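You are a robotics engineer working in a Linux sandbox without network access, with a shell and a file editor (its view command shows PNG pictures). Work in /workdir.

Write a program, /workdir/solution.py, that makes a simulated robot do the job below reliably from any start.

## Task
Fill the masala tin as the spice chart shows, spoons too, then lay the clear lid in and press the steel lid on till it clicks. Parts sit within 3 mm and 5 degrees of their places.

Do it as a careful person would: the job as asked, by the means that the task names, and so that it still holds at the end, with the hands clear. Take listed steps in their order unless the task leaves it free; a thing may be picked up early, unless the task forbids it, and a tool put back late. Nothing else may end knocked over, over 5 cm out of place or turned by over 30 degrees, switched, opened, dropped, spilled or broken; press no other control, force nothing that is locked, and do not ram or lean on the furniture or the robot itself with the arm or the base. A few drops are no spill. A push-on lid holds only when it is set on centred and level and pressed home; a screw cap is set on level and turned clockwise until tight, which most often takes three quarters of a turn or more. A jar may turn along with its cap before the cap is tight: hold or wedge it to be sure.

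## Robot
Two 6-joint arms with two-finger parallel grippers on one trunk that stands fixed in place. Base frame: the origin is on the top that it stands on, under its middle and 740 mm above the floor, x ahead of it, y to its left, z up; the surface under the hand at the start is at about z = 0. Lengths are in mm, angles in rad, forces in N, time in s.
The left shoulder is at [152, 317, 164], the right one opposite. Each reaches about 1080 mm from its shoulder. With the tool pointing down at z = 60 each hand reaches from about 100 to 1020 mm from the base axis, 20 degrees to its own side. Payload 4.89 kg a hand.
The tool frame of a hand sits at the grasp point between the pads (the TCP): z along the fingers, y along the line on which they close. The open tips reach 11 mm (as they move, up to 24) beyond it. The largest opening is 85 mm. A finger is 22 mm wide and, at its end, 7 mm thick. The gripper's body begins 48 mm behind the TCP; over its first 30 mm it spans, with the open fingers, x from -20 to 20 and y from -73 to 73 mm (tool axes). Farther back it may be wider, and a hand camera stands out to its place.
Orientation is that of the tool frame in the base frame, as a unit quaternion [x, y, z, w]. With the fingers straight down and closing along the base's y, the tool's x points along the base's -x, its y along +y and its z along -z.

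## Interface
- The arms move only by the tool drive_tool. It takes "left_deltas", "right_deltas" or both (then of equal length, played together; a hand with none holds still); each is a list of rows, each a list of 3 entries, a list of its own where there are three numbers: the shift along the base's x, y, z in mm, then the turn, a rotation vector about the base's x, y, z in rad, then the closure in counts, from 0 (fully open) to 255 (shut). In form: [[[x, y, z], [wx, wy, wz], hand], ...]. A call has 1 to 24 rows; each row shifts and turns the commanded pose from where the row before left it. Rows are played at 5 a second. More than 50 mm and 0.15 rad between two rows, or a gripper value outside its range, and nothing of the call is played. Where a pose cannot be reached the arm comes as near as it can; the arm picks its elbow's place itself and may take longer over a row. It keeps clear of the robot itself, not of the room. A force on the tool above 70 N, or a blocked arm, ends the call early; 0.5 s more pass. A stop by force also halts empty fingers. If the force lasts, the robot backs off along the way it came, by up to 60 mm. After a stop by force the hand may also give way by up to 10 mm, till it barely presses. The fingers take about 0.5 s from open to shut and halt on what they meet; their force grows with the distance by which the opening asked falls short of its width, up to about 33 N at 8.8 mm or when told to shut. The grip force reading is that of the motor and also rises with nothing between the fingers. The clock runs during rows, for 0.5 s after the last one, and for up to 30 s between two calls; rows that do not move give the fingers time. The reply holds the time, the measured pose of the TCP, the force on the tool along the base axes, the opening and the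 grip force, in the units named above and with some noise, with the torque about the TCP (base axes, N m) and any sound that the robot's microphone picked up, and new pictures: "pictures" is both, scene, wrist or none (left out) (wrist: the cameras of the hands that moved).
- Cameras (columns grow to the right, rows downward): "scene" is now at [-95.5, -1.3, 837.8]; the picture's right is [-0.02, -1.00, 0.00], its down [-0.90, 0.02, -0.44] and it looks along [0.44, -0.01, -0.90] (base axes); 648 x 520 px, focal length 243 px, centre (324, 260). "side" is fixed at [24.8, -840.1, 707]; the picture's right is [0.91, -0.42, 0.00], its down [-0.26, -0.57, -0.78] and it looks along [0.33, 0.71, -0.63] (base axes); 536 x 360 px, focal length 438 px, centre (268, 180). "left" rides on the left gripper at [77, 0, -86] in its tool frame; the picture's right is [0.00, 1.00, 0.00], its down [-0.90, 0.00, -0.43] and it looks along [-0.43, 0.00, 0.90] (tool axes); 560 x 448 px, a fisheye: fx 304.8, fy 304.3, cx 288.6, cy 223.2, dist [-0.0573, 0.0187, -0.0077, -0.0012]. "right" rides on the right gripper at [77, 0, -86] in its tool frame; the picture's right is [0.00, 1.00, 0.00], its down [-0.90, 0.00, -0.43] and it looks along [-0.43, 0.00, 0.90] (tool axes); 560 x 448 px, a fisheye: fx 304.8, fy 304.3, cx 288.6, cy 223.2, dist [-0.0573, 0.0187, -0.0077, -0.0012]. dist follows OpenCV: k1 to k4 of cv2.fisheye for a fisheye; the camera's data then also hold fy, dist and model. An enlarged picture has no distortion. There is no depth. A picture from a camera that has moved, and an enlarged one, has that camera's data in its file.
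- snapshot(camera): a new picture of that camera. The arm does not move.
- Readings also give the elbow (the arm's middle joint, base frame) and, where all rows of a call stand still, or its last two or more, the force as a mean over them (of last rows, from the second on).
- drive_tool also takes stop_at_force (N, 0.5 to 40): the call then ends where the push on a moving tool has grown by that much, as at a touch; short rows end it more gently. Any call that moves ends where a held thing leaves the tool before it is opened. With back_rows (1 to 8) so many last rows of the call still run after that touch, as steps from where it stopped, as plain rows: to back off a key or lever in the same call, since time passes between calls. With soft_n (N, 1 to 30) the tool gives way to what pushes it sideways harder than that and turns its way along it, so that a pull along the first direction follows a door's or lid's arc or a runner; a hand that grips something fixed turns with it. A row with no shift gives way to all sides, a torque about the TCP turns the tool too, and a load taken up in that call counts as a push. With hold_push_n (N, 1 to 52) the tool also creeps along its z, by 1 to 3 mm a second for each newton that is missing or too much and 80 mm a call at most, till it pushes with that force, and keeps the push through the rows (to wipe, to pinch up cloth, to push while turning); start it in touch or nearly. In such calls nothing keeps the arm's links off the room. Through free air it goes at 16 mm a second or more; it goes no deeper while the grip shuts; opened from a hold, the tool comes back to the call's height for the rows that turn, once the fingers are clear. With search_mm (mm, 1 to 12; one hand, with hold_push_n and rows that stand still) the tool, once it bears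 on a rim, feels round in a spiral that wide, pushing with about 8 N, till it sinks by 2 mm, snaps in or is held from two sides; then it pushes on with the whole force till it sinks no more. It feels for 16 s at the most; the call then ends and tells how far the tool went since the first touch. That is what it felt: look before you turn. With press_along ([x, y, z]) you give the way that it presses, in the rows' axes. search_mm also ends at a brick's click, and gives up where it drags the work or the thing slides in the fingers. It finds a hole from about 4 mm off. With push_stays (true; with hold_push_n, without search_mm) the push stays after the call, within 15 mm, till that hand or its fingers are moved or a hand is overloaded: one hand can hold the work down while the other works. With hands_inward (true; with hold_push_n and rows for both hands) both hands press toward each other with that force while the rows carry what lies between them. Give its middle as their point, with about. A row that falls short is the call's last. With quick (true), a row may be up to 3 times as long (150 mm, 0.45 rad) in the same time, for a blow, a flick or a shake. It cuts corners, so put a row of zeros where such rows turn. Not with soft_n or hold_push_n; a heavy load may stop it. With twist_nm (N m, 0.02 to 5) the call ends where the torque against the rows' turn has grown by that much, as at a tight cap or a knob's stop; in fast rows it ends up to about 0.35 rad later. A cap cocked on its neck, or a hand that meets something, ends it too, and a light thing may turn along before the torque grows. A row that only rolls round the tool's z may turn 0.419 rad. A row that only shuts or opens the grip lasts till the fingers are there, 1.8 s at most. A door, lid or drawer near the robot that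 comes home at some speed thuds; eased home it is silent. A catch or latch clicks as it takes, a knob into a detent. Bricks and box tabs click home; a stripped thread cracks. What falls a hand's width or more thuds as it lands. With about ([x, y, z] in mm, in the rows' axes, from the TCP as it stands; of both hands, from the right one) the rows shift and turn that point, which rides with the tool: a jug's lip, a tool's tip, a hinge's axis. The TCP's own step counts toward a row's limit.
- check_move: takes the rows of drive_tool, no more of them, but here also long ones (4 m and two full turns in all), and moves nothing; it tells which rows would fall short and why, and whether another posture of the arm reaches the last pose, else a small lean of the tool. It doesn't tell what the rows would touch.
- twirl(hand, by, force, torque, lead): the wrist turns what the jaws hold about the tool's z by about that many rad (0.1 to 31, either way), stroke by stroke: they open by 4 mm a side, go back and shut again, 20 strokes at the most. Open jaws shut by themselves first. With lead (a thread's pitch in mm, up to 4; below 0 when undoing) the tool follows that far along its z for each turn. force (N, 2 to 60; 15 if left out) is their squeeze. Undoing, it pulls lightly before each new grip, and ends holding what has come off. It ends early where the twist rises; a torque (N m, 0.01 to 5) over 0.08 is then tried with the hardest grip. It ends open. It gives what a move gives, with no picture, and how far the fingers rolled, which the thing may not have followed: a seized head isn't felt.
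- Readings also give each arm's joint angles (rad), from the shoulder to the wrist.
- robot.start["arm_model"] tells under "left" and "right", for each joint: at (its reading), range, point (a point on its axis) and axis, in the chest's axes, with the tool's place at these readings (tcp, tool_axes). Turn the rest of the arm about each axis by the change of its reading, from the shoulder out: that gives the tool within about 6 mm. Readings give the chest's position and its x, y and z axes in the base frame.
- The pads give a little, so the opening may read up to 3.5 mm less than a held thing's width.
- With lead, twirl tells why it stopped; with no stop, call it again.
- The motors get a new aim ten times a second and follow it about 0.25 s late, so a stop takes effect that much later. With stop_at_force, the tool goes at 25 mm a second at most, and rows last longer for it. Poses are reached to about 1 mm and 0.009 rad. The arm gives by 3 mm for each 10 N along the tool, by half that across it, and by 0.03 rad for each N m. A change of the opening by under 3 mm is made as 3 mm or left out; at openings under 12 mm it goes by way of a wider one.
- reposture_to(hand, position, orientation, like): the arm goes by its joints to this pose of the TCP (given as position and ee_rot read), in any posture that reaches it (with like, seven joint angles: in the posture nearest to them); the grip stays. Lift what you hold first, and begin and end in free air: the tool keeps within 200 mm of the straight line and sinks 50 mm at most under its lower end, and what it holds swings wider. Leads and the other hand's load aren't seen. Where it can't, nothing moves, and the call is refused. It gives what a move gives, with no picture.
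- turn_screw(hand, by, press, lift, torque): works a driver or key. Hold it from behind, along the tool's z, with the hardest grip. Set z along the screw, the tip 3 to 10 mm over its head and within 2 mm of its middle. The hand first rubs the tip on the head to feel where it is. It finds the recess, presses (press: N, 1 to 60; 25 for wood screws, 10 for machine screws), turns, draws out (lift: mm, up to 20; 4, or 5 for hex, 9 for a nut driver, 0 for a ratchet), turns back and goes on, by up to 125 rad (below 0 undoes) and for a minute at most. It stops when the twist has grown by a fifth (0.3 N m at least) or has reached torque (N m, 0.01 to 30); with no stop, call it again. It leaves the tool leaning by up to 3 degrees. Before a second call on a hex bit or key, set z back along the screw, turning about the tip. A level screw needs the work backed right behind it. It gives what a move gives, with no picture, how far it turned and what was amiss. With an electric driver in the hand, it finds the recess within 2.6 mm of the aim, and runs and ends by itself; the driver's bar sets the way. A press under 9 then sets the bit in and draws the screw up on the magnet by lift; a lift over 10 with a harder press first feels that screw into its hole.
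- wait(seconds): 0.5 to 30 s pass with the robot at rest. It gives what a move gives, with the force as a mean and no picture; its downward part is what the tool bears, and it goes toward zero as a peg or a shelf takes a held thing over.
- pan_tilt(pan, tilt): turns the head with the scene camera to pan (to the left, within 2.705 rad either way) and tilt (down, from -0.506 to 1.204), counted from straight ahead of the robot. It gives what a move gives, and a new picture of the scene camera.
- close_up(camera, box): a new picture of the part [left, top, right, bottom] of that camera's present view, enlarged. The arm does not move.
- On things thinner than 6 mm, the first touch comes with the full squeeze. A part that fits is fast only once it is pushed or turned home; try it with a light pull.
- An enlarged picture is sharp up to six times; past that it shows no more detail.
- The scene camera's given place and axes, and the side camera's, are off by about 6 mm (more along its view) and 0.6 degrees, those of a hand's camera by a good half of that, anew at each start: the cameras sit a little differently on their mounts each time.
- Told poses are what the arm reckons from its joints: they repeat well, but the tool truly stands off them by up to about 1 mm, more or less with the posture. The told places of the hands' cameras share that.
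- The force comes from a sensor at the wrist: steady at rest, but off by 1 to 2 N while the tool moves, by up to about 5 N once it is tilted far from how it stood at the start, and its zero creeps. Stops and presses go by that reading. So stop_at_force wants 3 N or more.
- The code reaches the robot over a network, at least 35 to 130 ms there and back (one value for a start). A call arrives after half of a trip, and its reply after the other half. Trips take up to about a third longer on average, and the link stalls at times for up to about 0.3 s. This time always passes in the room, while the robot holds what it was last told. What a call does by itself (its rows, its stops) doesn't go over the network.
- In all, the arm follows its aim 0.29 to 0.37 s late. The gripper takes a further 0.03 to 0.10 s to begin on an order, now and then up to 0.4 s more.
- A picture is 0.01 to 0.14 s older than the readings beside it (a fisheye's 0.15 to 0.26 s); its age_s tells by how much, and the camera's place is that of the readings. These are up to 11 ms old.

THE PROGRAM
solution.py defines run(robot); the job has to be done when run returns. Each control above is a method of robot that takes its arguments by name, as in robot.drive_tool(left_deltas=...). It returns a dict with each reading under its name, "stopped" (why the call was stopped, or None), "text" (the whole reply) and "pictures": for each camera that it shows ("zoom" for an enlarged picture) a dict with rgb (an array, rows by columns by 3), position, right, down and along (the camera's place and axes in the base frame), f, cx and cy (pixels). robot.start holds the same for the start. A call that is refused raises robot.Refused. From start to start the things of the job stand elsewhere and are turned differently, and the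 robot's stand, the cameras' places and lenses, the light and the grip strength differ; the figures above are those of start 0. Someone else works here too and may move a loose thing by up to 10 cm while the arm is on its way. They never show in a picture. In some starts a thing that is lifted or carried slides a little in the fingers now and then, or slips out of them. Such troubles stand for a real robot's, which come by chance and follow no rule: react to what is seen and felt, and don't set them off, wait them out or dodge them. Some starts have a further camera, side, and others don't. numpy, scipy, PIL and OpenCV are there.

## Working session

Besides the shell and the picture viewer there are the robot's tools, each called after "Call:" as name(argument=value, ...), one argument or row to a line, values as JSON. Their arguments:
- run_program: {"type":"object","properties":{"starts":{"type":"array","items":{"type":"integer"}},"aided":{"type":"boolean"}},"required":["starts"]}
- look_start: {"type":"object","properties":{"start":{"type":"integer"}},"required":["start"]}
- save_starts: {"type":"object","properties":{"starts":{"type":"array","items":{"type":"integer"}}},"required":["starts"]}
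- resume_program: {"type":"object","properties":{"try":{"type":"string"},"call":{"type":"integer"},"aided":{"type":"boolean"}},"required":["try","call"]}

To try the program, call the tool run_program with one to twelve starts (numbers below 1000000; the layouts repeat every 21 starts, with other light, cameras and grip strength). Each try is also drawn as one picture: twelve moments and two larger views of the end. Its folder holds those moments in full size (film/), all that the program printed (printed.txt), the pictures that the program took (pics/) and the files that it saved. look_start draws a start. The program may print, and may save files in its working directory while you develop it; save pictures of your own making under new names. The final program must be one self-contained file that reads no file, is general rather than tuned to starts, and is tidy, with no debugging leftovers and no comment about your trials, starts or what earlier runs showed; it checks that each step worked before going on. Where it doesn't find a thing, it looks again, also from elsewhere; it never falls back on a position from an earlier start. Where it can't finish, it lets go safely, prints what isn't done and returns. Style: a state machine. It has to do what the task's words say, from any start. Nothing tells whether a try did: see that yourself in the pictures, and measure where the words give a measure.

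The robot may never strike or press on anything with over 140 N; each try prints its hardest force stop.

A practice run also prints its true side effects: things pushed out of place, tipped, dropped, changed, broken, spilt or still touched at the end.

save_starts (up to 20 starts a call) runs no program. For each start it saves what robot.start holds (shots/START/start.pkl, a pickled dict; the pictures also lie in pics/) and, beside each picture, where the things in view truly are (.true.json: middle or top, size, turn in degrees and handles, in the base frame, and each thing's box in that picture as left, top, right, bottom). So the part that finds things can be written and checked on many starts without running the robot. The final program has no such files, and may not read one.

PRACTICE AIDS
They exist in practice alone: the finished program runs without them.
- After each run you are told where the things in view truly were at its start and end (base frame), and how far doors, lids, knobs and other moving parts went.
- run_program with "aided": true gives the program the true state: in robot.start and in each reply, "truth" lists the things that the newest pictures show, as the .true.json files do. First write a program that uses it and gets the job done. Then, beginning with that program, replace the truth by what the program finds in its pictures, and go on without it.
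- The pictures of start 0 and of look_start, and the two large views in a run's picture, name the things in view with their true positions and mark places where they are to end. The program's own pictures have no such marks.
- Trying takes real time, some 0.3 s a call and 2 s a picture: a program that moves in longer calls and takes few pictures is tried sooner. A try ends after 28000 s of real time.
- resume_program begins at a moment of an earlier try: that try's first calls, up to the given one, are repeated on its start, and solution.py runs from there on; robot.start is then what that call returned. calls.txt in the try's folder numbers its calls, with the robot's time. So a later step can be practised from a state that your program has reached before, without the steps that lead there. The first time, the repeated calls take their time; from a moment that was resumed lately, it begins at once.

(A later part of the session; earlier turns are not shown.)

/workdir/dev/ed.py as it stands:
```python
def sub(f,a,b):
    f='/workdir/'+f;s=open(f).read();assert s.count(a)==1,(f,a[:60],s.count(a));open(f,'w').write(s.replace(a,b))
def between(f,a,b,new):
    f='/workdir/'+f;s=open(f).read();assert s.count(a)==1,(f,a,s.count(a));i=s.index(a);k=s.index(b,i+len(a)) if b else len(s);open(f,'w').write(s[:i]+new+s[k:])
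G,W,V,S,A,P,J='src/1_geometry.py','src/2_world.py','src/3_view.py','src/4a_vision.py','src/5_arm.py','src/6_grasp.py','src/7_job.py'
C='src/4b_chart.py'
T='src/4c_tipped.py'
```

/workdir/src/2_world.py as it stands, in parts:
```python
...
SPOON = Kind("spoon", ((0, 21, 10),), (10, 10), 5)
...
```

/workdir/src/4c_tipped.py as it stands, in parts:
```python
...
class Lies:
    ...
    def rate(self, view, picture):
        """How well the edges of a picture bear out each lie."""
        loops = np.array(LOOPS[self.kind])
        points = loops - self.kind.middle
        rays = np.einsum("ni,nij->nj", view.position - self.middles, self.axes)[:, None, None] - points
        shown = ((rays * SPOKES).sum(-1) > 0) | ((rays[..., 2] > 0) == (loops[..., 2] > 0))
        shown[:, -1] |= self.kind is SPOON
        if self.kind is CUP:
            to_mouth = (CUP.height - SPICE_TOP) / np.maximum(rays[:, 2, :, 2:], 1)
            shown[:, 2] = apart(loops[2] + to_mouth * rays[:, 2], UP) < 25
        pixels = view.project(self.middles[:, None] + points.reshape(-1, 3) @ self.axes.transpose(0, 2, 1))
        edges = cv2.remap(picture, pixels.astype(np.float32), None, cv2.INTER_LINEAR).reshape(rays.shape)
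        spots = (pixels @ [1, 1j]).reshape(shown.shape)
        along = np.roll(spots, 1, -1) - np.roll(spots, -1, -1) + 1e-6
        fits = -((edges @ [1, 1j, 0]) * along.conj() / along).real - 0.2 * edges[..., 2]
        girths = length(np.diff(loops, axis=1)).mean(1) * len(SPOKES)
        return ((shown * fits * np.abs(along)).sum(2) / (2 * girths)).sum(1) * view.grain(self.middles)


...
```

Call:
run_program(
  starts=[75,78,79,80,81,82,83,85,86,87,88,89],
  aided=true,
)

```text
start 75: the program ran to its end; ended at 846 s after 565 calls; force stops 0; side effects: none; picture: runs/061_start75/film.png
truly, at the start (base frame, mm): masala tin middle [264.0, 148.0, 33.0], turned -87.0 degrees; salt cup middle [358.0, -104.0, 20.0], turned 36.0 degrees; turmeric cup middle [125.0, -10.0, 20.0], turned 77.0 degrees; mustard cup middle [261.0, 375.0, 20.0], turned -180.0 degrees; coriander cup middle [85.0, 159.0, 20.0], turned 111.0 degrees; chilli cup middle [58.0, 283.0, 20.0], turned 78.0 degrees; cardamom cup middle [345.0, -7.0, 20.0], turned 107.0 degrees; cumin cup middle [431.0, 9.0, 20.0], turned 81.0 degrees; spice spoon middle [431.0, 253.0, 5.0], turned 22.0 degrees; spice spoon middle [420.0, 182.0, 5.0], turned 34.0 degrees; clear inner lid middle [301.0, 569.0, 9.0], turned 146.0 degrees; masala tin lid middle [162.0, -188.0, 18.0], turned 102.0 degrees; masala tin leaflet middle [566.0, 406.0, 133.0], turned -84.0 degrees; spice chart middle [609.0, 12.0, 133.0], turned -84.0 degrees
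truly, at the end (base frame, mm): masala tin middle [266.0, 149.0, 33.0], turned -86.0 degrees; salt cup middle [265.0, 149.0, 24.0], turned 80.0 degrees; turmeric cup middle [206.0, 141.0, 24.0], turned 117.0 degrees; mustard cup middle [242.0, 92.0, 24.0], turned -140.0 degrees; coriander cup middle [303.0, 101.0, 24.0], turned 129.0 degrees; chilli cup middle [326.0, 155.0, 24.0], turned 123.0 degrees; cardamom cup middle [288.0, 203.0, 24.0], turned -165.0 degrees; cumin cup middle [229.0, 196.0, 24.0], turned 46.0 degrees; spice spoon middle [206.0, 141.0, 33.0], turned -83.0 degrees; spice spoon middle [325.0, 155.0, 33.0], turned -83.0 degrees; clear inner lid middle [265.0, 148.0, 53.0], turned 56.0 degrees; masala tin lid middle [266.0, 149.0, 72.0], turned 148.0 degrees; masala tin leaflet middle [566.0, 406.0, 133.0], turned -84.0 degrees
JUDGE salt 1.0 ring [1.7 0.3 1.4 0.3 1.1 2.2] yaw 7.4 spoons [(0.3, 0, 33.0), (2.0, 0, 33.0)] lids [(1.4, 53.0), (0.0, 72.0)] tilts []
closed True troubles ['stopped in row 5 (left hand): the held thing left the tool; the comman', 'stopped in row 14 (left hand): the held thing left the tool; the comma', 'stopped in row 9 (left hand): the held thing left the tool; the comman'] tries chilli cup:ap7pu3 cumin cup:ap4pu1 turmeric spoon:ap1pu1nu1

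start 78: the program crashed; ended at 588 s after 390 calls; force stops 0; side effects: none; picture: runs/061_start78/film.png
truly, at the start (base frame, mm): masala tin middle [297.0, 133.0, 33.0], turned -92.0 degrees; salt cup middle [275.0, -23.0, 20.0], turned -76.0 degrees; turmeric cup middle [108.0, -35.0, 20.0], turned 40.0 degrees; mustard cup middle [178.0, 329.0, 20.0], turned -165.0 degrees; coriander cup middle [100.0, 215.0, 20.0], turned -78.0 degrees; chilli cup middle [438.0, 477.0, 20.0], turned 176.0 degrees; cardamom cup middle [457.0, 166.0, 20.0], turned -135.0 degrees; cumin cup middle [462.0, 6.0, 20.0], turned -64.0 degrees; spice spoon middle [273.0, 302.0, 5.0], turned 101.0 degrees; spice spoon middle [434.0, 330.0, 5.0], turned 159.0 degrees; clear inner lid middle [217.0, 477.0, 9.0], turned -3.0 degrees; masala tin lid middle [274.0, -267.0, 18.0], turned 109.0 degrees; spice chart middle [630.0, -72.0, 133.0], turned -84.0 degrees; masala tin leaflet middle [628.0, 333.0, 133.0], turned -92.0 degrees
truly, at the end (base frame, mm): masala tin middle [297.0, 133.0, 33.0], turned -92.0 degrees; salt cup middle [296.0, 134.0, 24.0], turned -68.0 degrees; turmeric cup middle [236.0, 132.0, 24.0], turned 99.0 degrees; mustard cup middle [267.0, 81.0, 24.0], turned -133.0 degrees; coriander cup middle [327.0, 81.0, 24.0], turned -50.0 degrees; chilli cup middle [358.0, 134.0, 24.0], turned 161.0 degrees; cardamom cup middle [327.0, 185.0, 24.0], turned -80.0 degrees; cumin cup middle [266.0, 186.0, 24.0], turned -107.0 degrees; spice spoon middle [358.0, 135.0, 33.0], turned -90.0 degrees; spice spoon middle [237.0, 133.0, 33.0], turned -90.0 degrees; clear inner lid middle [319.0, 372.0, 9.0], turned -13.0 degrees; masala tin lid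 middle [274.0, -267.0, 18.0], turned 109.0 degrees; masala tin leaflet middle [628.0, 333.0, 133.0], turned -92.0 degrees
closed False troubles ['stopped in row 6 (left hand): the held thing left the tool; the comman'] tries chilli spoon:ap4pu1 turmeric spoon:ap1pu1nu1
Traceback (most recent call last):
  File "solution.py", line 2363, in run
    job.run()
    ~~~~~~~^^
  File "solution.py", line 1645, in run
    state = getattr(self, state.name.lower())()
  File "solution.py", line 2295, in g
    try:return f(self)
               ~^^^^^^
  File "solution.py", line 1911, in examine
    found = find_askew(views, self.world, kind, thing.place, self.rig.random)
  File "solution.py", line 2329, in find_askew
    r=_fa(views,world,kind,centre,random);print('   askew',kind.name,centre,'views',[v.index for v in views],'score %.2f'%DBG[-1][0],DBG[-1][1]);return r
  File "solution.py", line 1031, in find_askew
    lie, score = best_lie(views, world, kind, centre, random) if len(views) > 1 else (None, 0.0)
                 ~~~~~~~~^^^^^^^^^^^^^^^^^^^^^^^^^^^^^^^^^^^^
  File "solution.py", line 1018, in best_lie
    scores = np.mean([np.concatenate([batch.rate(view, picture) for batch in batches])
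                                      ~~~~~~~~~~^^^^^^^^^^^^^^^
  File "solution.py", line 980, in rate
    shown[:, 2] |= self.kind is SPOON
    ~~~~~^^^^^^
IndexError: index 2 is out of bounds for axis 1 with size 2

start 79: the program ran to its end; ended at 1160 s after 708 calls; force stops 0; side effects: none; picture: runs/061_start79/film.png
truly, at the start (base frame, mm): masala tin middle [191.0, -105.0, 33.0], turned -79.0 degrees; salt cup middle [527.0, -421.0, 20.0], turned 83.0 degrees; turmeric cup middle [356.0, -34.0, 20.0], turned 160.0 degrees; mustard cup middle [372.0, 202.0, 20.0], turned 105.0 degrees; coriander cup middle [457.0, 14.0, 20.0], turned 160.0 degrees; chilli cup middle [101.0, 32.0, 20.0], turned -156.0 degrees; cardamom cup middle [418.0, -148.0, 20.0], turned 90.0 degrees; cumin cup middle [456.0, -288.0, 20.0], turned -32.0 degrees; spice spoon middle [319.0, 50.0, 5.0], turned 120.0 degrees; spice spoon middle [341.0, 124.0, 5.0], turned -161.0 degrees; clear inner lid middle [111.0, 218.0, 9.0], turned 97.0 degrees; masala tin lid middle [304.0, -522.0, 18.0], turned 61.0 degrees; masala tin leaflet middle [610.0, 154.0, 133.0], turned -75.0 degrees; spice chart middle [657.0, -250.0, 133.0], turned -82.0 degrees
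truly, at the end (base frame, mm): masala tin middle [193.0, -104.0, 33.0], turned -78.0 degrees; salt cup middle [193.0, -103.0, 24.0], turned 147.0 degrees; turmeric cup middle [134.0, -116.0, 24.0], turned -58.0 degrees; mustard cup middle [174.0, -161.0, 24.0], turned -111.0 degrees; coriander cup middle [234.0, -149.0, 24.0], turned -86.0 degrees; chilli cup middle [253.0, -92.0, 24.0], turned 151.0 degrees; cardamom cup middle [212.0, -48.0, 24.0], turned -28.0 degrees; cumin cup middle [153.0, -58.0, 24.0], turned -162.0 degrees; spice spoon middle [253.0, -91.0, 33.0], turned -78.0 degrees; spice spoon middle [134.0, -116.0, 33.0], turned -78.0 degrees; clear inner lid middle [193.0, -104.0, 53.0], turned 70.0 degrees; masala tin lid middle [193.0, -104.0, 72.0], turned 158.0 degrees
JUDGE salt 1.0 ring [0.7 1.  0.4 0.3 0.7 1.4] yaw 11.5 spoons [(1.2, 1, 33.0), (0.3, 1, 33.0)] lids [(0.0, 53.0), (0.0, 72.0)] tilts []
closed True troubles ['stopped in row 24 (right hand): the held thing left the tool; the comm', 'stopped in row 6 (right hand): the held thing left the tool; the comma', 'stopped in row 19 (right hand): the held thing left the tool; the comm', 'stopped in row 24 (right hand): the held thing left the tool; the comm', 'stopped in row 24 (left hand): the held thing left the tool; the comma'] tries salt cup:ap2pu1nu1 mustard cup:ap9pu5 cumin cup:ap3pu2 chilli spoon:ap5pu2

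start 80: the program ran to its end; ended at 551 s after 383 calls; force stops 0; side effects: none; picture: runs/061_start80/film.png
truly, at the start (base frame, mm): masala tin middle [329.0, 96.0, 33.0], turned -94.0 degrees; salt cup middle [374.0, -198.0, 20.0], turned 79.0 degrees; turmeric cup middle [92.0, -34.0, 20.0], turned 4.0 degrees; mustard cup middle [504.0, 351.0, 20.0], turned 66.0 degrees; coriander cup middle [183.0, 200.0, 20.0], turned 169.0 degrees; chilli cup middle [316.0, 248.0, 20.0], turned -162.0 degrees; cardamom cup middle [465.0, -76.0, 20.0], turned 60.0 degrees; cumin cup middle [411.0, 245.0, 20.0], turned 155.0 degrees; spice spoon middle [303.0, 333.0, 5.0], turned -30.0 degrees; spice spoon middle [373.0, 367.0, 5.0], turned 19.0 degrees; clear inner lid middle [324.0, 539.0, 9.0], turned 96.0 degrees; masala tin lid middle [153.0, -253.0, 18.0], turned -174.0 degrees; spice chart middle [645.0, -41.0, 133.0], turned -97.0 degrees; masala tin leaflet middle [663.0, 359.0, 133.0], turned -94.0 degrees
truly, at the end (base frame, mm): masala tin middle [332.0, 96.0, 33.0], turned -93.0 degrees; salt cup middle [332.0, 96.0, 24.0], turned 114.0 degrees; turmeric cup middle [271.0, 99.0, 24.0], turned -75.0 degrees; mustard cup middle [299.0, 45.0, 24.0], turned 104.0 degrees; coriander cup middle [360.0, 42.0, 24.0], turned 149.0 degrees; chilli cup middle [393.0, 93.0, 24.0], turned -99.0 degrees; cardamom cup middle [365.0, 146.0, 24.0], turned 72.0 degrees; cumin cup middle [304.0, 149.0, 24.0], turned 65.0 degrees; spice spoon middle [393.0, 94.0, 33.0], turned -93.0 degrees; spice spoon middle [271.0, 100.0, 33.0], turned -93.0 degrees; clear inner lid middle [331.0, 95.0, 53.0], turned 13.0 degrees; masala tin lid middle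 [332.0, 96.0, 72.0], turned -156.0 degrees; masala tin leaflet middle [663.0, 359.0, 133.0], turned -94.0 degrees
JUDGE salt 0.0 ring [0.6 0.4 0.3 0.6 0.9 0.9] yaw -2.8 spoons [(1.1, 0, 33.0), (1.2, 0, 33.0)] lids [(1.4, 53.0), (0.0, 72.0)] tilts []
closed True troubles [] tries

start 81: the program ran to its end; ended at 692 s after 481 calls; force stops 0; side effects: none; picture: runs/061_start81/film.png
truly, at the start (base frame, mm): masala tin middle [320.0, 129.0, 33.0], turned -102.0 degrees; salt cup middle [119.0, 56.0, 20.0], turned -131.0 degrees; turmeric cup middle [485.0, 141.0, 20.0], turned 137.0 degrees; mustard cup middle [530.0, 294.0, 20.0], turned -14.0 degrees; coriander cup middle [246.0, 327.0, 20.0], turned -48.0 degrees; chilli cup middle [114.0, 157.0, 20.0], turned -118.0 degrees; cardamom cup middle [332.0, -67.0, 20.0], turned -103.0 degrees; cumin cup middle [439.0, -79.0, 20.0], turned -2.0 degrees; spice spoon middle [467.0, 353.0, 5.0], turned -140.0 degrees; spice spoon middle [527.0, 524.0, 5.0], turned -60.0 degrees; clear inner lid middle [270.0, 516.0, 9.0], turned 39.0 degrees; masala tin lid middle [234.0, -251.0, 18.0], turned -104.0 degrees; masala tin leaflet middle [691.0, 324.0, 133.0], turned -101.0 degrees; spice chart middle [601.0, -183.0, 133.0], turned -111.0 degrees
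truly, at the end (base frame, mm): masala tin middle [321.0, 128.0, 33.0], turned -101.0 degrees; salt cup middle [321.0, 128.0, 24.0], turned -54.0 degrees; turmeric cup middle [262.0, 138.0, 24.0], turned 129.0 degrees; mustard cup middle [281.0, 82.0, 24.0], turned 30.0 degrees; coriander cup middle [341.0, 71.0, 24.0], turned -143.0 degrees; chilli cup middle [380.0, 117.0, 24.0], turned -71.0 degrees; cardamom cup middle [361.0, 174.0, 24.0], turned -110.0 degrees; cumin cup middle [301.0, 186.0, 24.0], turned -141.0 degrees; spice spoon middle [380.0, 118.0, 33.0], turned -100.0 degrees; spice spoon middle [262.0, 140.0, 33.0], turned -100.0 degrees; clear inner lid middle [321.0, 128.0, 53.0], turned -44.0 degrees; masala tin lid middle [321.0, 128.0, 72.0], turned -62.0 degrees
JUDGE salt 0.0 ring [0.5 0.1 0.6 1.3 0.9 0.6] yaw -10.6 spoons [(1.3, 1, 33.0), (0.9, 1, 33.0)] lids [(0.0, 53.0), (0.0, 72.0)] tilts []
closed True troubles ['stopped in row 10 (left hand): the held thing left the tool; the comma', 'stopped in row 16 (right hand): the held thing left the tool; the comm'] tries mustard cup:ap1pu1nu1 coriander cup:ap4pu2 cumin cup:ap3pu2nu1

start 82: the program ran to its end; ended at 608 s after 408 calls; force stops 0; side effects: none; picture: runs/061_start82/film.png
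truly, at the start (base frame, mm): masala tin middle [321.0, 114.0, 33.0], turned 81.0 degrees; salt cup middle [60.0, 106.0, 20.0], turned -51.0 degrees; turmeric cup middle [439.0, -214.0, 20.0], turned -80.0 degrees; mustard cup middle [479.0, 426.0, 20.0], turned 157.0 degrees; coriander cup middle [180.0, 285.0, 20.0], turned -20.0 degrees; chilli cup middle [355.0, 357.0, 20.0], turned 0.0 degrees; cardamom cup middle [455.0, -87.0, 20.0], turned 128.0 degrees; cumin cup middle [481.0, 31.0, 20.0], turned 84.0 degrees; spice spoon middle [365.0, 567.0, 5.0], turned 40.0 degrees; spice spoon middle [494.0, 138.0, 5.0], turned 72.0 degrees; clear inner lid middle [224.0, 536.0, 9.0], turned 168.0 degrees; masala tin lid middle [171.0, -190.0, 18.0], turned 98.0 degrees; spice chart middle [619.0, -116.0, 133.0], turned -96.0 degrees; masala tin leaflet middle [688.0, 329.0, 133.0], turned -95.0 degrees
truly, at the end (base frame, mm): masala tin middle [323.0, 114.0, 33.0], turned 82.0 degrees; salt cup middle [323.0, 114.0, 24.0], turned 1.0 degrees; turmeric cup middle [262.0, 121.0, 24.0], turned 38.0 degrees; mustard cup middle [287.0, 66.0, 24.0], turned 179.0 degrees; coriander cup middle [347.0, 60.0, 24.0], turned -37.0 degrees; chilli cup middle [382.0, 109.0, 24.0], turned -5.0 degrees; cardamom cup middle [359.0, 164.0, 24.0], turned 137.0 degrees; cumin cup middle [299.0, 171.0, 24.0], turned 32.0 degrees; spice spoon middle [262.0, 122.0, 33.0], turned -96.0 degrees; spice spoon middle [382.0, 108.0, 33.0], turned -96.0 degrees; clear inner lid middle [322.0, 115.0, 53.0], turned 84.0 degrees; masala tin lid middle [323.0, 114.0, 72.0], turned 116.0 degrees
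JUDGE salt 0.0 ring [1.9 1.4 0.9 1.  1.7 1.2] yaw -6.2 spoons [(1.7, 0, 33.0), (1.3, 0, 33.0)] lids [(1.4, 53.0), (0.0, 72.0)] tilts []
closed True troubles [] tries turmeric cup:ap2pu2

start 83: the program ran to its end; ended at 666 s after 434 calls; force stops 0; side effects: none; picture: runs/061_start83/film.png
truly, at the start (base frame, mm): masala tin middle [331.0, -90.0, 33.0], turned -91.0 degrees; salt cup middle [366.0, -262.0, 20.0], turned 112.0 degrees; turmeric cup middle [70.0, -145.0, 20.0], turned 89.0 degrees; mustard cup middle [331.0, 95.0, 20.0], turned 145.0 degrees; coriander cup middle [499.0, -70.0, 20.0], turned -162.0 degrees; chilli cup middle [151.0, -98.0, 20.0], turned -5.0 degrees; cardamom cup middle [489.0, 66.0, 20.0], turned -85.0 degrees; cumin cup middle [488.0, -168.0, 20.0], turned 74.0 degrees; spice spoon middle [415.0, 54.0, 5.0], turned 71.0 degrees; spice spoon middle [488.0, 363.0, 5.0], turned 65.0 degrees; clear inner lid middle [151.0, 177.0, 9.0], turned 51.0 degrees; masala tin lid middle [297.0, -448.0, 18.0], turned -85.0 degrees; spice chart middle [651.0, -230.0, 133.0], turned -95.0 degrees; masala tin leaflet middle [675.0, 146.0, 133.0], turned -95.0 degrees
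truly, at the end (base frame, mm): masala tin middle [331.0, -89.0, 33.0], turned -91.0 degrees; salt cup middle [331.0, -89.0, 24.0], turned 169.0 degrees; turmeric cup middle [271.0, -85.0, 24.0], turned 13.0 degrees; mustard cup middle [297.0, -140.0, 24.0], turned 65.0 degrees; coriander cup middle [358.0, -144.0, 24.0], turned 123.0 degrees; chilli cup middle [391.0, -93.0, 24.0], turned -45.0 degrees; cardamom cup middle [365.0, -39.0, 24.0], turned -24.0 degrees; cumin cup middle [304.0, -35.0, 24.0], turned -136.0 degrees; spice spoon middle [391.0, -94.0, 33.0], turned -94.0 degrees; spice spoon middle [271.0, -85.0, 33.0], turned -94.0 degrees; clear inner lid middle [331.0, -89.0, 53.0], turned 42.0 degrees; masala tin lid middle [331.0, -89.0, 72.0], turned -17.0 degrees
JUDGE salt 0.0 ring [0.4 0.8 0.8 0.4 0.4 0.4] yaw -3.8 spoons [(1.1, 0, 33.0), (0.4, 0, 33.0)] lids [(0.0, 53.0), (0.0, 72.0)] tilts []
closed True troubles ['stopped in row 9 (right hand): the held thing left the tool; the comma'] tries salt cup:ap2pu1nu1 cumin cup:ap3pu2

start 85: the program ran to its end; ended at 662 s after 450 calls; force stops 0; side effects: none; picture: runs/061_start85/film.png
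truly, at the start (base frame, mm): masala tin middle [276.0, 186.0, 33.0], turned -96.0 degrees; salt cup middle [292.0, -178.0, 20.0], turned 54.0 degrees; turmeric cup middle [109.0, 22.0, 20.0], turned -161.0 degrees; mustard cup middle [420.0, 549.0, 20.0], turned 149.0 degrees; coriander cup middle [445.0, 171.0, 20.0], turned 36.0 degrees; chilli cup middle [214.0, 345.0, 20.0], turned -109.0 degrees; cardamom cup middle [222.0, 0.0, 20.0], turned 123.0 degrees; cumin cup middle [362.0, -2.0, 20.0], turned 158.0 degrees; spice spoon middle [480.0, 447.0, 5.0], turned -5.0 degrees; spice spoon middle [382.0, 412.0, 5.0], turned 160.0 degrees; clear inner lid middle [246.0, 589.0, 9.0], turned 83.0 degrees; masala tin lid middle [90.0, -210.0, 18.0], turned 163.0 degrees; spice chart middle [583.0, -80.0, 133.0], turned -91.0 degrees; masala tin leaflet middle [653.0, 424.0, 133.0], turned -93.0 degrees
truly, at the end (base frame, mm): masala tin middle [277.0, 186.0, 33.0], turned -96.0 degrees; salt cup middle [276.0, 187.0, 24.0], turned 145.0 degrees; turmeric cup middle [217.0, 190.0, 24.0], turned -160.0 degrees; mustard cup middle [243.0, 136.0, 24.0], turned 155.0 degrees; coriander cup middle [303.0, 132.0, 24.0], turned 2.0 degrees; chilli cup middle [338.0, 181.0, 24.0], turned -162.0 degrees; cardamom cup middle [312.0, 236.0, 24.0], turned 61.0 degrees; cumin cup middle [250.0, 241.0, 24.0], turned 7.0 degrees; spice spoon middle [217.0, 192.0, 33.0], turned -95.0 degrees; spice spoon middle [338.0, 181.0, 33.0], turned -94.0 degrees; clear inner lid middle [276.0, 186.0, 53.0], turned -16.0 degrees; masala tin lid middle [277.0, 186.0, 72.0], turned -116.0 degrees; masala tin leaflet middle [653.0, 424.0, 133.0], turned -93.0 degrees
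JUDGE salt 1.4 ring [0.8 0.6 0.1 0.6 0.9 0.9] yaw -4.3 spoons [(1.5, -1, 33.0), (0.8, 0, 33.0)] lids [(1.0, 53.0), (0.0, 72.0)] tilts []
closed True troubles ['stopped in row 7 (left hand): the held thing left the tool; the comman'] tries cumin cup:ap3pu2 turmeric spoon:ap1pu1nu1

start 86: the program ran to its end; ended at 731 s after 488 calls; force stops 0; side effects: none; picture: runs/061_start86/film.png
truly, at the start (base frame, mm): masala tin middle [293.0, 140.0, 33.0], turned -101.0 degrees; salt cup middle [298.0, -62.0, 20.0], turned -100.0 degrees; turmeric cup middle [429.0, -82.0, 20.0], turned 62.0 degrees; mustard cup middle [465.0, 570.0, 20.0], turned -35.0 degrees; coriander cup middle [109.0, 280.0, 20.0], turned -41.0 degrees; chilli cup middle [553.0, 457.0, 20.0], turned 115.0 degrees; cardamom cup middle [428.0, 36.0, 20.0], turned -141.0 degrees; cumin cup middle [192.0, -31.0, 20.0], turned -10.0 degrees; spice spoon middle [477.0, 200.0, 5.0], turned 28.0 degrees; spice spoon middle [352.0, 588.0, 5.0], turned 171.0 degrees; clear inner lid middle [329.0, 421.0, 9.0], turned -109.0 degrees; masala tin lid middle [176.0, -214.0, 18.0], turned 147.0 degrees; spice chart middle [570.0, -189.0, 133.0], turned -99.0 degrees; masala tin leaflet middle [695.0, 326.0, 133.0], turned -104.0 degrees
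truly, at the end (base frame, mm): masala tin middle [295.0, 140.0, 33.0], turned -100.0 degrees; salt cup middle [295.0, 140.0, 24.0], turned -116.0 degrees; turmeric cup middle [235.0, 151.0, 24.0], turned -168.0 degrees; mustard cup middle [256.0, 94.0, 24.0], turned -35.0 degrees; coriander cup middle [316.0, 83.0, 24.0], turned -43.0 degrees; chilli cup middle [354.0, 130.0, 24.0], turned 99.0 degrees; cardamom cup middle [334.0, 187.0, 24.0], turned -81.0 degrees; cumin cup middle [273.0, 197.0, 24.0], turned -39.0 degrees; spice spoon middle [355.0, 131.0, 33.0], turned -100.0 degrees; spice spoon middle [234.0, 151.0, 33.0], turned -100.0 degrees; clear inner lid middle [294.0, 141.0, 53.0], turned -167.0 degrees; masala tin lid middle [295.0, 140.0, 72.0], turned 174.0 degrees
JUDGE salt 0.0 ring [0.7 0.2 0.6 0.8 1.1 0.6] yaw -9.8 spoons [(1.3, 0, 33.0), (1.6, 0, 33.0)] lids [(1.4, 53.0), (0.0, 72.0)] tilts []
closed True troubles ['stopped in row 15 (right hand): the held thing left the tool; the comm'] tries salt cup:ap5pu2 cardamom cup:ap1pu1nu1

start 87: the program ran to its end; ended at 802 s after 550 calls; force stops 0; side effects: none; picture: runs/061_start87/film.png
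truly, at the start (base frame, mm): masala tin middle [331.0, 136.0, 33.0], turned 171.0 degrees; salt cup middle [368.0, -52.0, 20.0], turned -60.0 degrees; turmeric cup middle [136.0, 87.0, 20.0], turned 75.0 degrees; mustard cup middle [513.0, 319.0, 20.0], turned 83.0 degrees; coriander cup middle [180.0, 245.0, 20.0], turned 160.0 degrees; chilli cup middle [297.0, 338.0, 20.0], turned -19.0 degrees; cardamom cup middle [251.0, -29.0, 20.0], turned -134.0 degrees; cumin cup middle [114.0, 3.0, 20.0], turned -112.0 degrees; spice spoon middle [528.0, 449.0, 5.0], turned 25.0 degrees; spice spoon middle [440.0, 314.0, 5.0], turned -160.0 degrees; clear inner lid middle [330.0, 583.0, 9.0], turned 9.0 degrees; masala tin lid middle [141.0, -189.0, 18.0], turned 173.0 degrees; spice chart middle [592.0, -114.0, 133.0], turned -110.0 degrees; masala tin leaflet middle [683.0, 342.0, 133.0], turned -103.0 degrees
truly, at the end (base frame, mm): masala tin middle [330.0, 138.0, 33.0], turned 172.0 degrees; salt cup middle [330.0, 138.0, 24.0], turned -45.0 degrees; turmeric cup middle [270.0, 149.0, 24.0], turned 125.0 degrees; mustard cup middle [290.0, 92.0, 24.0], turned 117.0 degrees; coriander cup middle [349.0, 80.0, 24.0], turned 145.0 degrees; chilli cup middle [389.0, 125.0, 24.0], turned -30.0 degrees; cardamom cup middle [370.0, 183.0, 24.0], turned -153.0 degrees; cumin cup middle [311.0, 195.0, 24.0], turned -62.0 degrees; spice spoon middle [270.0, 150.0, 33.0], turned -102.0 degrees; spice spoon middle [389.0, 127.0, 33.0], turned -101.0 degrees; clear inner lid middle [329.0, 138.0, 53.0], turned -74.0 degrees; masala tin lid middle [330.0, 138.0, 72.0], turned -173.0 degrees
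JUDGE salt 0.0 ring [1.  0.7 0.7 1.3 0.4 0.3] yaw -11.5 spoons [(0.7, -1, 33.0), (1.1, 0, 33.0)] lids [(1.0, 53.0), (0.0, 72.0)] tilts []
closed True troubles ['stopped in row 17 (left hand): the held thing left the tool; the comma', 'stopped in row 11 (right hand): the held thing left the tool; the comm'] tries turmeric cup:ap1pu1nu1 cumin cup:ap1pu1nu1 chilli spoon:ap7pu3 turmeric spoon:ap1pu1nu1

start 88: the program ran to its end; ended at 873 s after 596 calls; force stops 0; side effects: none; picture: runs/061_start88/film.png
truly, at the start (base frame, mm): masala tin middle [301.0, -101.0, 33.0], turned -97.0 degrees; salt cup middle [460.0, -239.0, 20.0], turned -72.0 degrees; turmeric cup middle [75.0, -132.0, 20.0], turned -169.0 degrees; mustard cup middle [524.0, 183.0, 20.0], turned -78.0 degrees; coriander cup middle [280.0, 106.0, 20.0], turned 109.0 degrees; chilli cup middle [131.0, 18.0, 20.0], turned -52.0 degrees; cardamom cup middle [84.0, -262.0, 20.0], turned -175.0 degrees; cumin cup middle [463.0, -86.0, 20.0], turned 122.0 degrees; spice spoon middle [375.0, 125.0, 5.0], turned 14.0 degrees; spice spoon middle [470.0, 321.0, 5.0], turned 68.0 degrees; clear inner lid middle [313.0, 323.0, 9.0], turned -93.0 degrees; masala tin lid middle [272.0, -481.0, 18.0], turned -31.0 degrees; spice chart middle [628.0, -311.0, 133.0], turned -95.0 degrees; masala tin leaflet middle [675.0, 82.0, 133.0], turned -99.0 degrees
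truly, at the end (base frame, mm): masala tin middle [303.0, -102.0, 33.0], turned -96.0 degrees; salt cup middle [303.0, -102.0, 24.0], turned -45.0 degrees; turmeric cup middle [242.0, -98.0, 24.0], turned 110.0 degrees; mustard cup middle [268.0, -151.0, 24.0], turned -171.0 degrees; coriander cup middle [328.0, -158.0, 24.0], turned 96.0 degrees; chilli cup middle [361.0, -108.0, 24.0], turned 88.0 degrees; cardamom cup middle [337.0, -53.0, 24.0], turned -142.0 degrees; cumin cup middle [277.0, -48.0, 24.0], turned -53.0 degrees; spice spoon middle [362.0, -106.0, 33.0], turned -96.0 degrees; spice spoon middle [242.0, -96.0, 33.0], turned -95.0 degrees; clear inner lid middle [302.0, -102.0, 53.0], turned 100.0 degrees; masala tin lid middle [303.0, -102.0, 72.0], turned 39.0 degrees; spice chart middle [628.0, -311.0, 133.0], turned -95.0 degrees
JUDGE salt 0.0 ring [2.4 1.3 0.6 1.5 1.  0.9] yaw -5.0 spoons [(1.8, -1, 33.0), (1.0, 0, 33.0)] lids [(1.0, 53.0), (0.0, 72.0)] tilts []
closed True troubles ['stopped in row 4 (left hand): the held thing left the tool; the comman', 'stopped in row 2 (left hand): the held thing left the tool; the comman', 'stopped in row 20 (right hand): the held thing left the tool; the comm', 'stopped in row 4 (right hand): the held thing left the tool; the comma'] tries coriander cup:ap3pu1 chilli cup:ap1pu1nu1 cumin cup:ap3pu2 cardamom cup:ap3pu1 chilli spoon:ap1pu1nu1 turmeric spoon:ap1pu1nu1 clear lid:ap3pu3 steel lid:ap4pu1pr1

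start 89: the program ran to its end; ended at 535 s after 365 calls; force stops 0; side effects: none; picture: runs/061_start89/film.png
truly, at the start (base frame, mm): masala tin middle [290.0, -43.0, 33.0], turned -86.0 degrees; salt cup middle [157.0, -217.0, 20.0], turned -146.0 degrees; turmeric cup middle [483.0, -339.0, 20.0], turned 112.0 degrees; mustard cup middle [95.0, -77.0, 20.0], turned 0.0 degrees; coriander cup middle [278.0, 169.0, 20.0], turned 123.0 degrees; chilli cup middle [481.0, 276.0, 20.0], turned -88.0 degrees; cardamom cup middle [373.0, -224.0, 20.0], turned -79.0 degrees; cumin cup middle [486.0, -172.0, 20.0], turned 144.0 degrees; spice spoon middle [442.0, -40.0, 5.0], turned 99.0 degrees; spice spoon middle [450.0, 213.0, 5.0], turned -5.0 degrees; clear inner lid middle [290.0, 345.0, 9.0], turned 65.0 degrees; masala tin lid middle [296.0, -487.0, 18.0], turned -7.0 degrees; masala tin leaflet middle [640.0, 213.0, 133.0], turned -89.0 degrees; spice chart middle [650.0, -177.0, 133.0], turned -91.0 degrees
truly, at the end (base frame, mm): masala tin middle [292.0, -43.0, 33.0], turned -86.0 degrees; salt cup middle [292.0, -43.0, 24.0], turned -142.0 degrees; turmeric cup middle [231.0, -43.0, 24.0], turned 102.0 degrees; mustard cup middle [260.0, -95.0, 24.0], turned -55.0 degrees; coriander cup middle [323.0, -96.0, 24.0], turned 99.0 degrees; chilli cup middle [352.0, -43.0, 24.0], turned 108.0 degrees; cardamom cup middle [323.0, 9.0, 24.0], turned -51.0 degrees; cumin cup middle [262.0, 10.0, 24.0], turned 54.0 degrees; spice spoon middle [352.0, -43.0, 33.0], turned -89.0 degrees; spice spoon middle [232.0, -43.0, 33.0], turned -90.0 degrees; clear inner lid middle [291.0, -43.0, 53.0], turned -47.0 degrees; masala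 tin lid middle [292.0, -43.0, 72.0], turned 82.0 degrees
JUDGE salt 0.0 ring [0.7 1.2 1.4 0.7 0.4 0.4] yaw -0.4 spoons [(0.7, 1, 33.0), (0.7, 0, 33.0)] lids [(1.0, 53.0), (0.0, 72.0)] tilts []
closed True troubles [] tries salt cup:ap3pu1
```

```bash
cd /workdir/dev && python3 - <<'E'
from ed import *
sub(T,'''        shown[:, 2] |= self.kind is SPOON
''','''        shown[:, -1] |= self.kind is SPOON
''')
E
tail -25 ../runs/061_start78/log.txt | cut -c1-260; cat l2.sh l3.sh; cat slips.py | head -30
```

```text
[293] t467 cpu0.7 put chilli spoon 
[303] t472 cpu0.3 inspect chilli spoon saltcu:1.1 mustcu:0.5 turmcu:1.2 coricu:0.2 chilcu:0.8 cumicu:0.5 cardcu:0.6 chilsp:0.6/-0.7deg
[308] t477 cpu0.2 approach turmeric spoon left [426.1 332.8  28.5 -20.9   0. ] w8 a10 o30 direct True s25
   trim [-0.3 -0.8] -> [0.8 0.3]
[312] t485 cpu0.1 grasp turmeric spoon w 8.1 dF [ 0.4  0.3 -0.7]
   hold True [ 1.6 -0.   0. ] w 8.1
   lower short 0.0 above [ 0.4 -0.1] xy err [ 0.6 -0.5] F [ 0.5 -0.4  1.1]
[318] t506 cpu4.4 put turmeric spoon 
[327] t518 cpu0.6 inspect turmeric spoon saltcu:0.6 mustcu:0.2 turmcu:1.4 coricu:0.2 chilcu:1.0 cumicu:0.4 cardcu:0.7 chilsp:0.6/-0.6deg turmsp:2.1/0.1deg
[336] t528 cpu0.0 nudge_spoon turmeric spoon 
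[342] t533 cpu0.3 inspect turmeric spoon saltcu:1.0 mustcu:0.4 turmcu:0.9 coricu:0.3 chilcu:1.0 cumicu:0.5 cardcu:0.6 chilsp:0.6/-0.4deg turmsp:0.4/-0.2deg
   locate clear lid [218.5 473.9   0. ] -> [218.  477.3   0. ] view 79
[347] t542 cpu2.6 approach clear lid left [223.8 476.1  31.4  -9.   27. ] w19 a0 o54 direct False s21
[353] t548 cpu0.1 grasp clear lid w 18.9 dF [-0.1  0.5 -1.3]
   lower short -0.5 above [-0.5  0.1] xy err [0.3 0.5] F [-0.9  0.2  1.3]
[357] t556 cpu0.1 set_aside clear lid 
[362] t560 cpu0.4 approach clear lid left [320.  410.2  30.   30.    0. ] w19 a0 o54 direct True s44
[366] t566 cpu0.1 grasp clear lid w 18.9 dF [ 0.1 -0.2 -1.2]
[370] t568 cpu0.3 put clear lid 
put: stopped in row 6 (left hand): the held thing left the tool; the commanded pose is now the measured one
   no hold 0.0 25.2
   forget clear lid [321.7 344.4  86.6]
[373] t570 cpu0.0 recover clear lid 
[374] t573 cpu0.3 search clear lid tin[298. 132.] cup[267.  80.] cup[268. 185.] cup[298. 133.] spo[359. 134.] cup[329. 184.] cup[237. 131.] spo[238. 132.] cup[328.  80.] ste[ 275. -267.] cup[359. 133.] cle[321. 372.]
[378] t588 cpu1.2 examine clear lid chilli cup [359.3 132.5   4. ] yaw -15 tilt 0 False  mir 0 true [([358.0, 134.0, 24.0], 0), ([358.0, 135.0, 33.0], 0)]
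#!/bin/bash
r=${1:-$(ls /workdir/runs | tail -1)}
/workdir/dev/lg.sh $r | sed 's/saltcu.*cardcu:[0-9.]*//; s/chilsp.*turmsp:[^ ]*//; s/  */ /g' | grep -v "^ forget\|grasp [a-z]* [a-z]* w\|\] t[0-9]* put" | cut -c1-165
#!/bin/bash
/workdir/dev/l2.sh $1 | grep -v "search\|^ side" | sed 's/views \[\([0-9]*\)[^]]*\]/v\1/; s/chilli spoon//; s/turmeric spoon//; s/(\[[0-9., -]* 24.0\], 0),* *//g; s/\] t[0-9]*/]/' | cut -c1-125
import glob,re,sys
from load import *
for p in sorted(glob.glob('../runs/0*')):
    r=p.split('/')[-1]
    if r[:3] not in sys.argv[1:]:continue
    try:L=open(p+'/log.txt').read().split('\n')
    except:continue
    tin=None;pick=None;C=open(p+'/calls.txt').read().split('\n')
    for i,l in enumerate(L):
        m=re.search(r'tin\[([^]]*)\]',l)
        if m:tin=np.array(m[1].split(),float)
        m=re.search(r'approach.*\[([^]]*)\]',l)
        if m:pick=np.array(m[1].split(),float)
        if ('left the tool' in l or 'slipped out' in l) and 'TEXT' not in l:
            f=[x for x in L[i:i+4] if 'forget' in x]
            if f:
                pl=np.array(re.search(r'\[(.*)\]',f[0])[1].split(),float)
                print(r,l[:24],f[0][10:].split('[')[0],'z %.0f r %.0f from pick %.0f of %.0f'%(pl[2],apart(pl,tin),apart(pl,pick),apart(pick,tin)))
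```

```bash
cd /workdir/runs && for r in 061_start88; do echo == $r; grep -v -E "trim|lower short|camera|calibrate" $r/log.txt | cut -c1-200 | tail -75; done
```

```text
== 061_start88
[235] t341 cpu0.3 search cumin cup tin[ 300. -100.] cup[ 300. -101.] spo[374. 125.] cup[ 360. -105.] cup[240. -96.] cle[311. 323.] cup[ 265. -149.] cup[  83. -263.] ste[ 271. -481.] spo[468. 322.] cup
   askew cup [281.3  14.5  20. ] views [60, 61, 62, 63] score 0.46 [261.4  48.8  27.3]
[239] t360 cpu8.7 examine cumin cup cup [261.4  48.8   7.3] yaw 72 tilt 87 False  mir 0 true [([262.0, 49.0, 28.0], 87)]
[252] t381 cpu0.6 approach cardamom cup left [ 260.5   45.9   35.2 -107.6  -27. ] w56 a-7 o85.0 direct False s21
[259] t388 cpu0.1 grasp cardamom cup w 55.5 dF [ 0.1  0.2 -1.4]
[263] t397 cpu0.1 set_aside cardamom cup 
   askew cup [239.5  69.9   0. ] views [66, 67, 68, 69] score 0.62 [238.2  82.1  18.8]
[268] t410 cpu11.0 examine cardamom cup cup [238.2  82.1   0. ] yaw -85 tilt 0 False  mir 0 true [([239.0, 79.0, 20.0], 0)]
[280] t410 cpu0.2 approach cumin cup left [238.2  82.1  44.4 -42.    0. ] w58 a0 o85.0 direct True s41
[281] t430 cpu0.4 inspect cumin cup saltcu:0.5 mustcu:0.9 turmcu:1.2 coricu:0.5 chilcu:1.1
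[288] t434 cpu0.4 approach cumin cup left [237.5  80.5  44.4 -42.    0. ] w58 a0 o85.0 direct True s41
[292] t440 cpu0.1 grasp cumin cup w 57.6 dF [-0.4 -0.1 -1.4]
[296] t453 cpu0.7 put cumin cup 
[304] t457 cpu0.2 inspect cumin cup saltcu:0.5 mustcu:0.8 turmcu:0.9 coricu:0.7 chilcu:1.4 cumicu:1.0
[309] t469 cpu4.0 approach cardamom cup right [  83.2 -259.3   40.9  -78.   -27. ] w58 a0 o85.0 direct False s20
[315] t477 cpu0.1 grasp cardamom cup w 57.2 dF [ 0.2 -0.2 -1. ]
[320] t483 cpu0.8 set_aside cardamom cup 
[325] t489 cpu0.6 approach cardamom cup right [  78.3 -181.9   51.     3.     0. ] w5.5 a0 o26 direct True s35
[329] t494 cpu0.1 grasp cardamom cup w 5.2 dF [-0.5  0.1 -0.9]
[333] t513 cpu1.8 put cardamom cup 
[343] t517 cpu0.2 inspect cardamom cup saltcu:0.4 mustcu:1.0 turmcu:0.9 coricu:1.3 chilcu:0.6 cumicu:0.4 cardcu:0.3
[348] t525 cpu0.2 approach chilli spoon left [383.6 127.8  28.5  13.9   0. ] w8 a10 o30 direct True s26
[354] t530 cpu0.1 grasp chilli spoon w 8.0 dF [ 0.6 -0.3 -0.6]
[358] t548 cpu3.5 put chilli spoon 
[367] t556 cpu0.5 inspect chilli spoon saltcu:0.4 mustcu:0.8 turmcu:0.9 coricu:1.0 chilcu:2.8 cumicu:0.2 cardcu:0.7 chilsp:1.7/-4.4deg
[375] t572 cpu0.1 nudge_cup chilli cup 
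[384] t584 cpu0.5 inspect chilli cup saltcu:0.5 mustcu:0.8 turmcu:1.1 coricu:0.7 chilcu:0.6 cumicu:0.4 cardcu:0.4 chilsp:2.2/-7.6deg
[393] t597 cpu0.0 nudge_spoon chilli spoon 
[399] t601 cpu0.2 inspect chilli spoon saltcu:0.9 mustcu:0.7 turmcu:0.9 coricu:0.7 chilcu:1.2 cumicu:0.2 cardcu:0.9 chilsp:1.2/-0.9deg
[404] t608 cpu0.2 approach turmeric spoon left [471.9 329.8  28.5  67.6   0. ] w8 a10 o30 direct True s27
[408] t614 cpu0.1 grasp turmeric spoon w 8.0 dF [-0.1 -0.1  0. ]
[413] t635 cpu5.3 put turmeric spoon 
[422] t643 cpu0.5 inspect turmeric spoon saltcu:0.6 mustcu:0.8 turmcu:1.5 coricu:1.0 chilcu:1.1 cumicu:0.2 cardcu:0.7 chilsp:1.0/-1.1deg turmsp:1.7/-0.6deg
[430] t655 cpu0.0 nudge_spoon turmeric spoon 
[436] t659 cpu0.3 inspect turmeric spoon saltcu:1.0 mustcu:0.7 turmcu:1.2 coricu:0.6 chilcu:1.0 cumicu:0.2 cardcu:0.9 chilsp:1.2/-0.8deg turmsp:0.8/0.3deg
[441] t665 cpu0.4 approach clear lid left [311.1 323.1  30.    9.    0. ] w19 a0 o54 direct True s45
[445] t669 cpu0.1 grasp clear lid w 18.8 dF [-0.4  0.2 -1.4]
   held unseen, view 105
   hold False [0. 0. 0.] w 18.8
[449] t677 cpu0.5 put clear lid 
[456] t693 cpu0.2 set_aside clear lid 
   locate clear lid [321.6 311.7   0. ] -> [323.8 307.4   0. ] view 106
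[463] t698 cpu0.5 approach clear lid left [323.6 307.4  30.    6.    0. ] w19 a0 o54 direct True s48
[469] t704 cpu0.1 grasp clear lid w 18.8 dF [-0.3  0.  -0.4]
   hold False [7.7 2.8 0. ] w 18.8
[473] t711 cpu0.5 put clear lid 
[480] t727 cpu0.3 set_aside clear lid 
   locate clear lid [320.4 312.    0. ] -> [316.6 310.4   0. ] view 112
[487] t732 cpu0.5 approach clear lid left [316.4 310.5  30.    6.    0. ] w19 a0 o54 direct True s47
[493] t737 cpu0.1 grasp clear lid w 18.8 dF [ 0.1 -0.5 -2.1]
[497] t754 cpu0.6 put clear lid 
[509] t757 cpu0.2 inspect clear lid saltcu:1.0 mustcu:0.7 turmcu:1.2 coricu:0.6 chilcu:1.0 cumicu:0.2 cardcu:0.9 chilsp:1.2/-0.8deg turmsp:0.8/0.3deg cl:1.2 TRUE salt 1.4 ring [1.4 1.3 0.9 1.5 1.  0.9
[514] t767 cpu2.1 approach steel lid right [ 273.8 -482.2   43.4  -27.    15. ] w29 a0 o64 direct False s24
[520] t773 cpu0.1 grasp steel lid w 29.6 dF [ 0.3  0.  -2.2]
[524] t774 cpu0.3 set_aside steel lid 
set_aside: stopped in row 4 (right hand): the held thing left the tool; the commanded pose is now the measured one
   no hold 0.0 29.4
   forget steel lid [ 320.5 -469.9   19.9]
[526] t776 cpu0.0 recover steel lid 
[527] t779 cpu0.2 search steel lid tin[ 301. -102.] cup[ 302. -101.] spo[ 361. -105.] cup[ 360. -107.] cup[240. -97.] cle[ 300. -101.] cup[ 266. -150.] cup[336. -52.] spo[240. -95.] cup[ 326. -157.] c
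   askew steel lid [ 295.5 -474.9    0. ] views [122, 123, 124, 125] score 1.00 [ 295.2 -475.    25.7]
[531] t795 cpu10.3 examine steel lid steel lid [ 295.2 -475.     0. ] yaw 30 tilt 0 False  mir 0 true [([296.0, -475.0, 18.0], 0)]
[543] t812 cpu2.2 approach steel lid right [ 298.1 -477.    43.4  -48.    15. ] w29 a0 o64 direct False s24
[547] t819 cpu0.1 grasp steel lid w 29.6 dF [-0.2  0.4 -2.5]
[552] t825 cpu0.3 set_aside steel lid 
[557] t825 cpu0.4 approach steel lid right [ 320.5 -470.1   42.3  -42.     0. ] w29 a0 o64 direct True s46
[558] t830 cpu0.2 inspect steel lid saltcu:1.0 mustcu:0.7 turmcu:1.2 coricu:0.6 chilcu:1.0 cumicu:0.2 cardcu:0.9 chilsp:1.2/-0.8deg turmsp:0.8/0.3deg cl:1.1
[563] t835 cpu0.5 approach steel lid right [ 319.6 -469.7   42.3  -42.     0. ] w29 a0 o64 direct True s46
[567] t842 cpu0.1 grasp steel lid w 29.6 dF [-0.2  0.2 -2.3]
[572] t855 cpu0.5 put steel lid 
[583] t857 cpu0.2 inspect steel lid saltcu:1.0 mustcu:0.7 turmcu:1.2 coricu:0.6 chilcu:1.0 cumicu:0.2 cardcu:0.9 chilsp:1.2/-0.8deg turmsp:0.8/0.3deg cl:1.1 st:0.0
   TEXT ["right joints allow a turn about the tool's z of: [2.967, -2.967]", 'heard: snap']
[587] t868 cpu0.0 press steel lid 
The tin is filled and closed.
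[593] t872 cpu0.0 finish steel lid 
```

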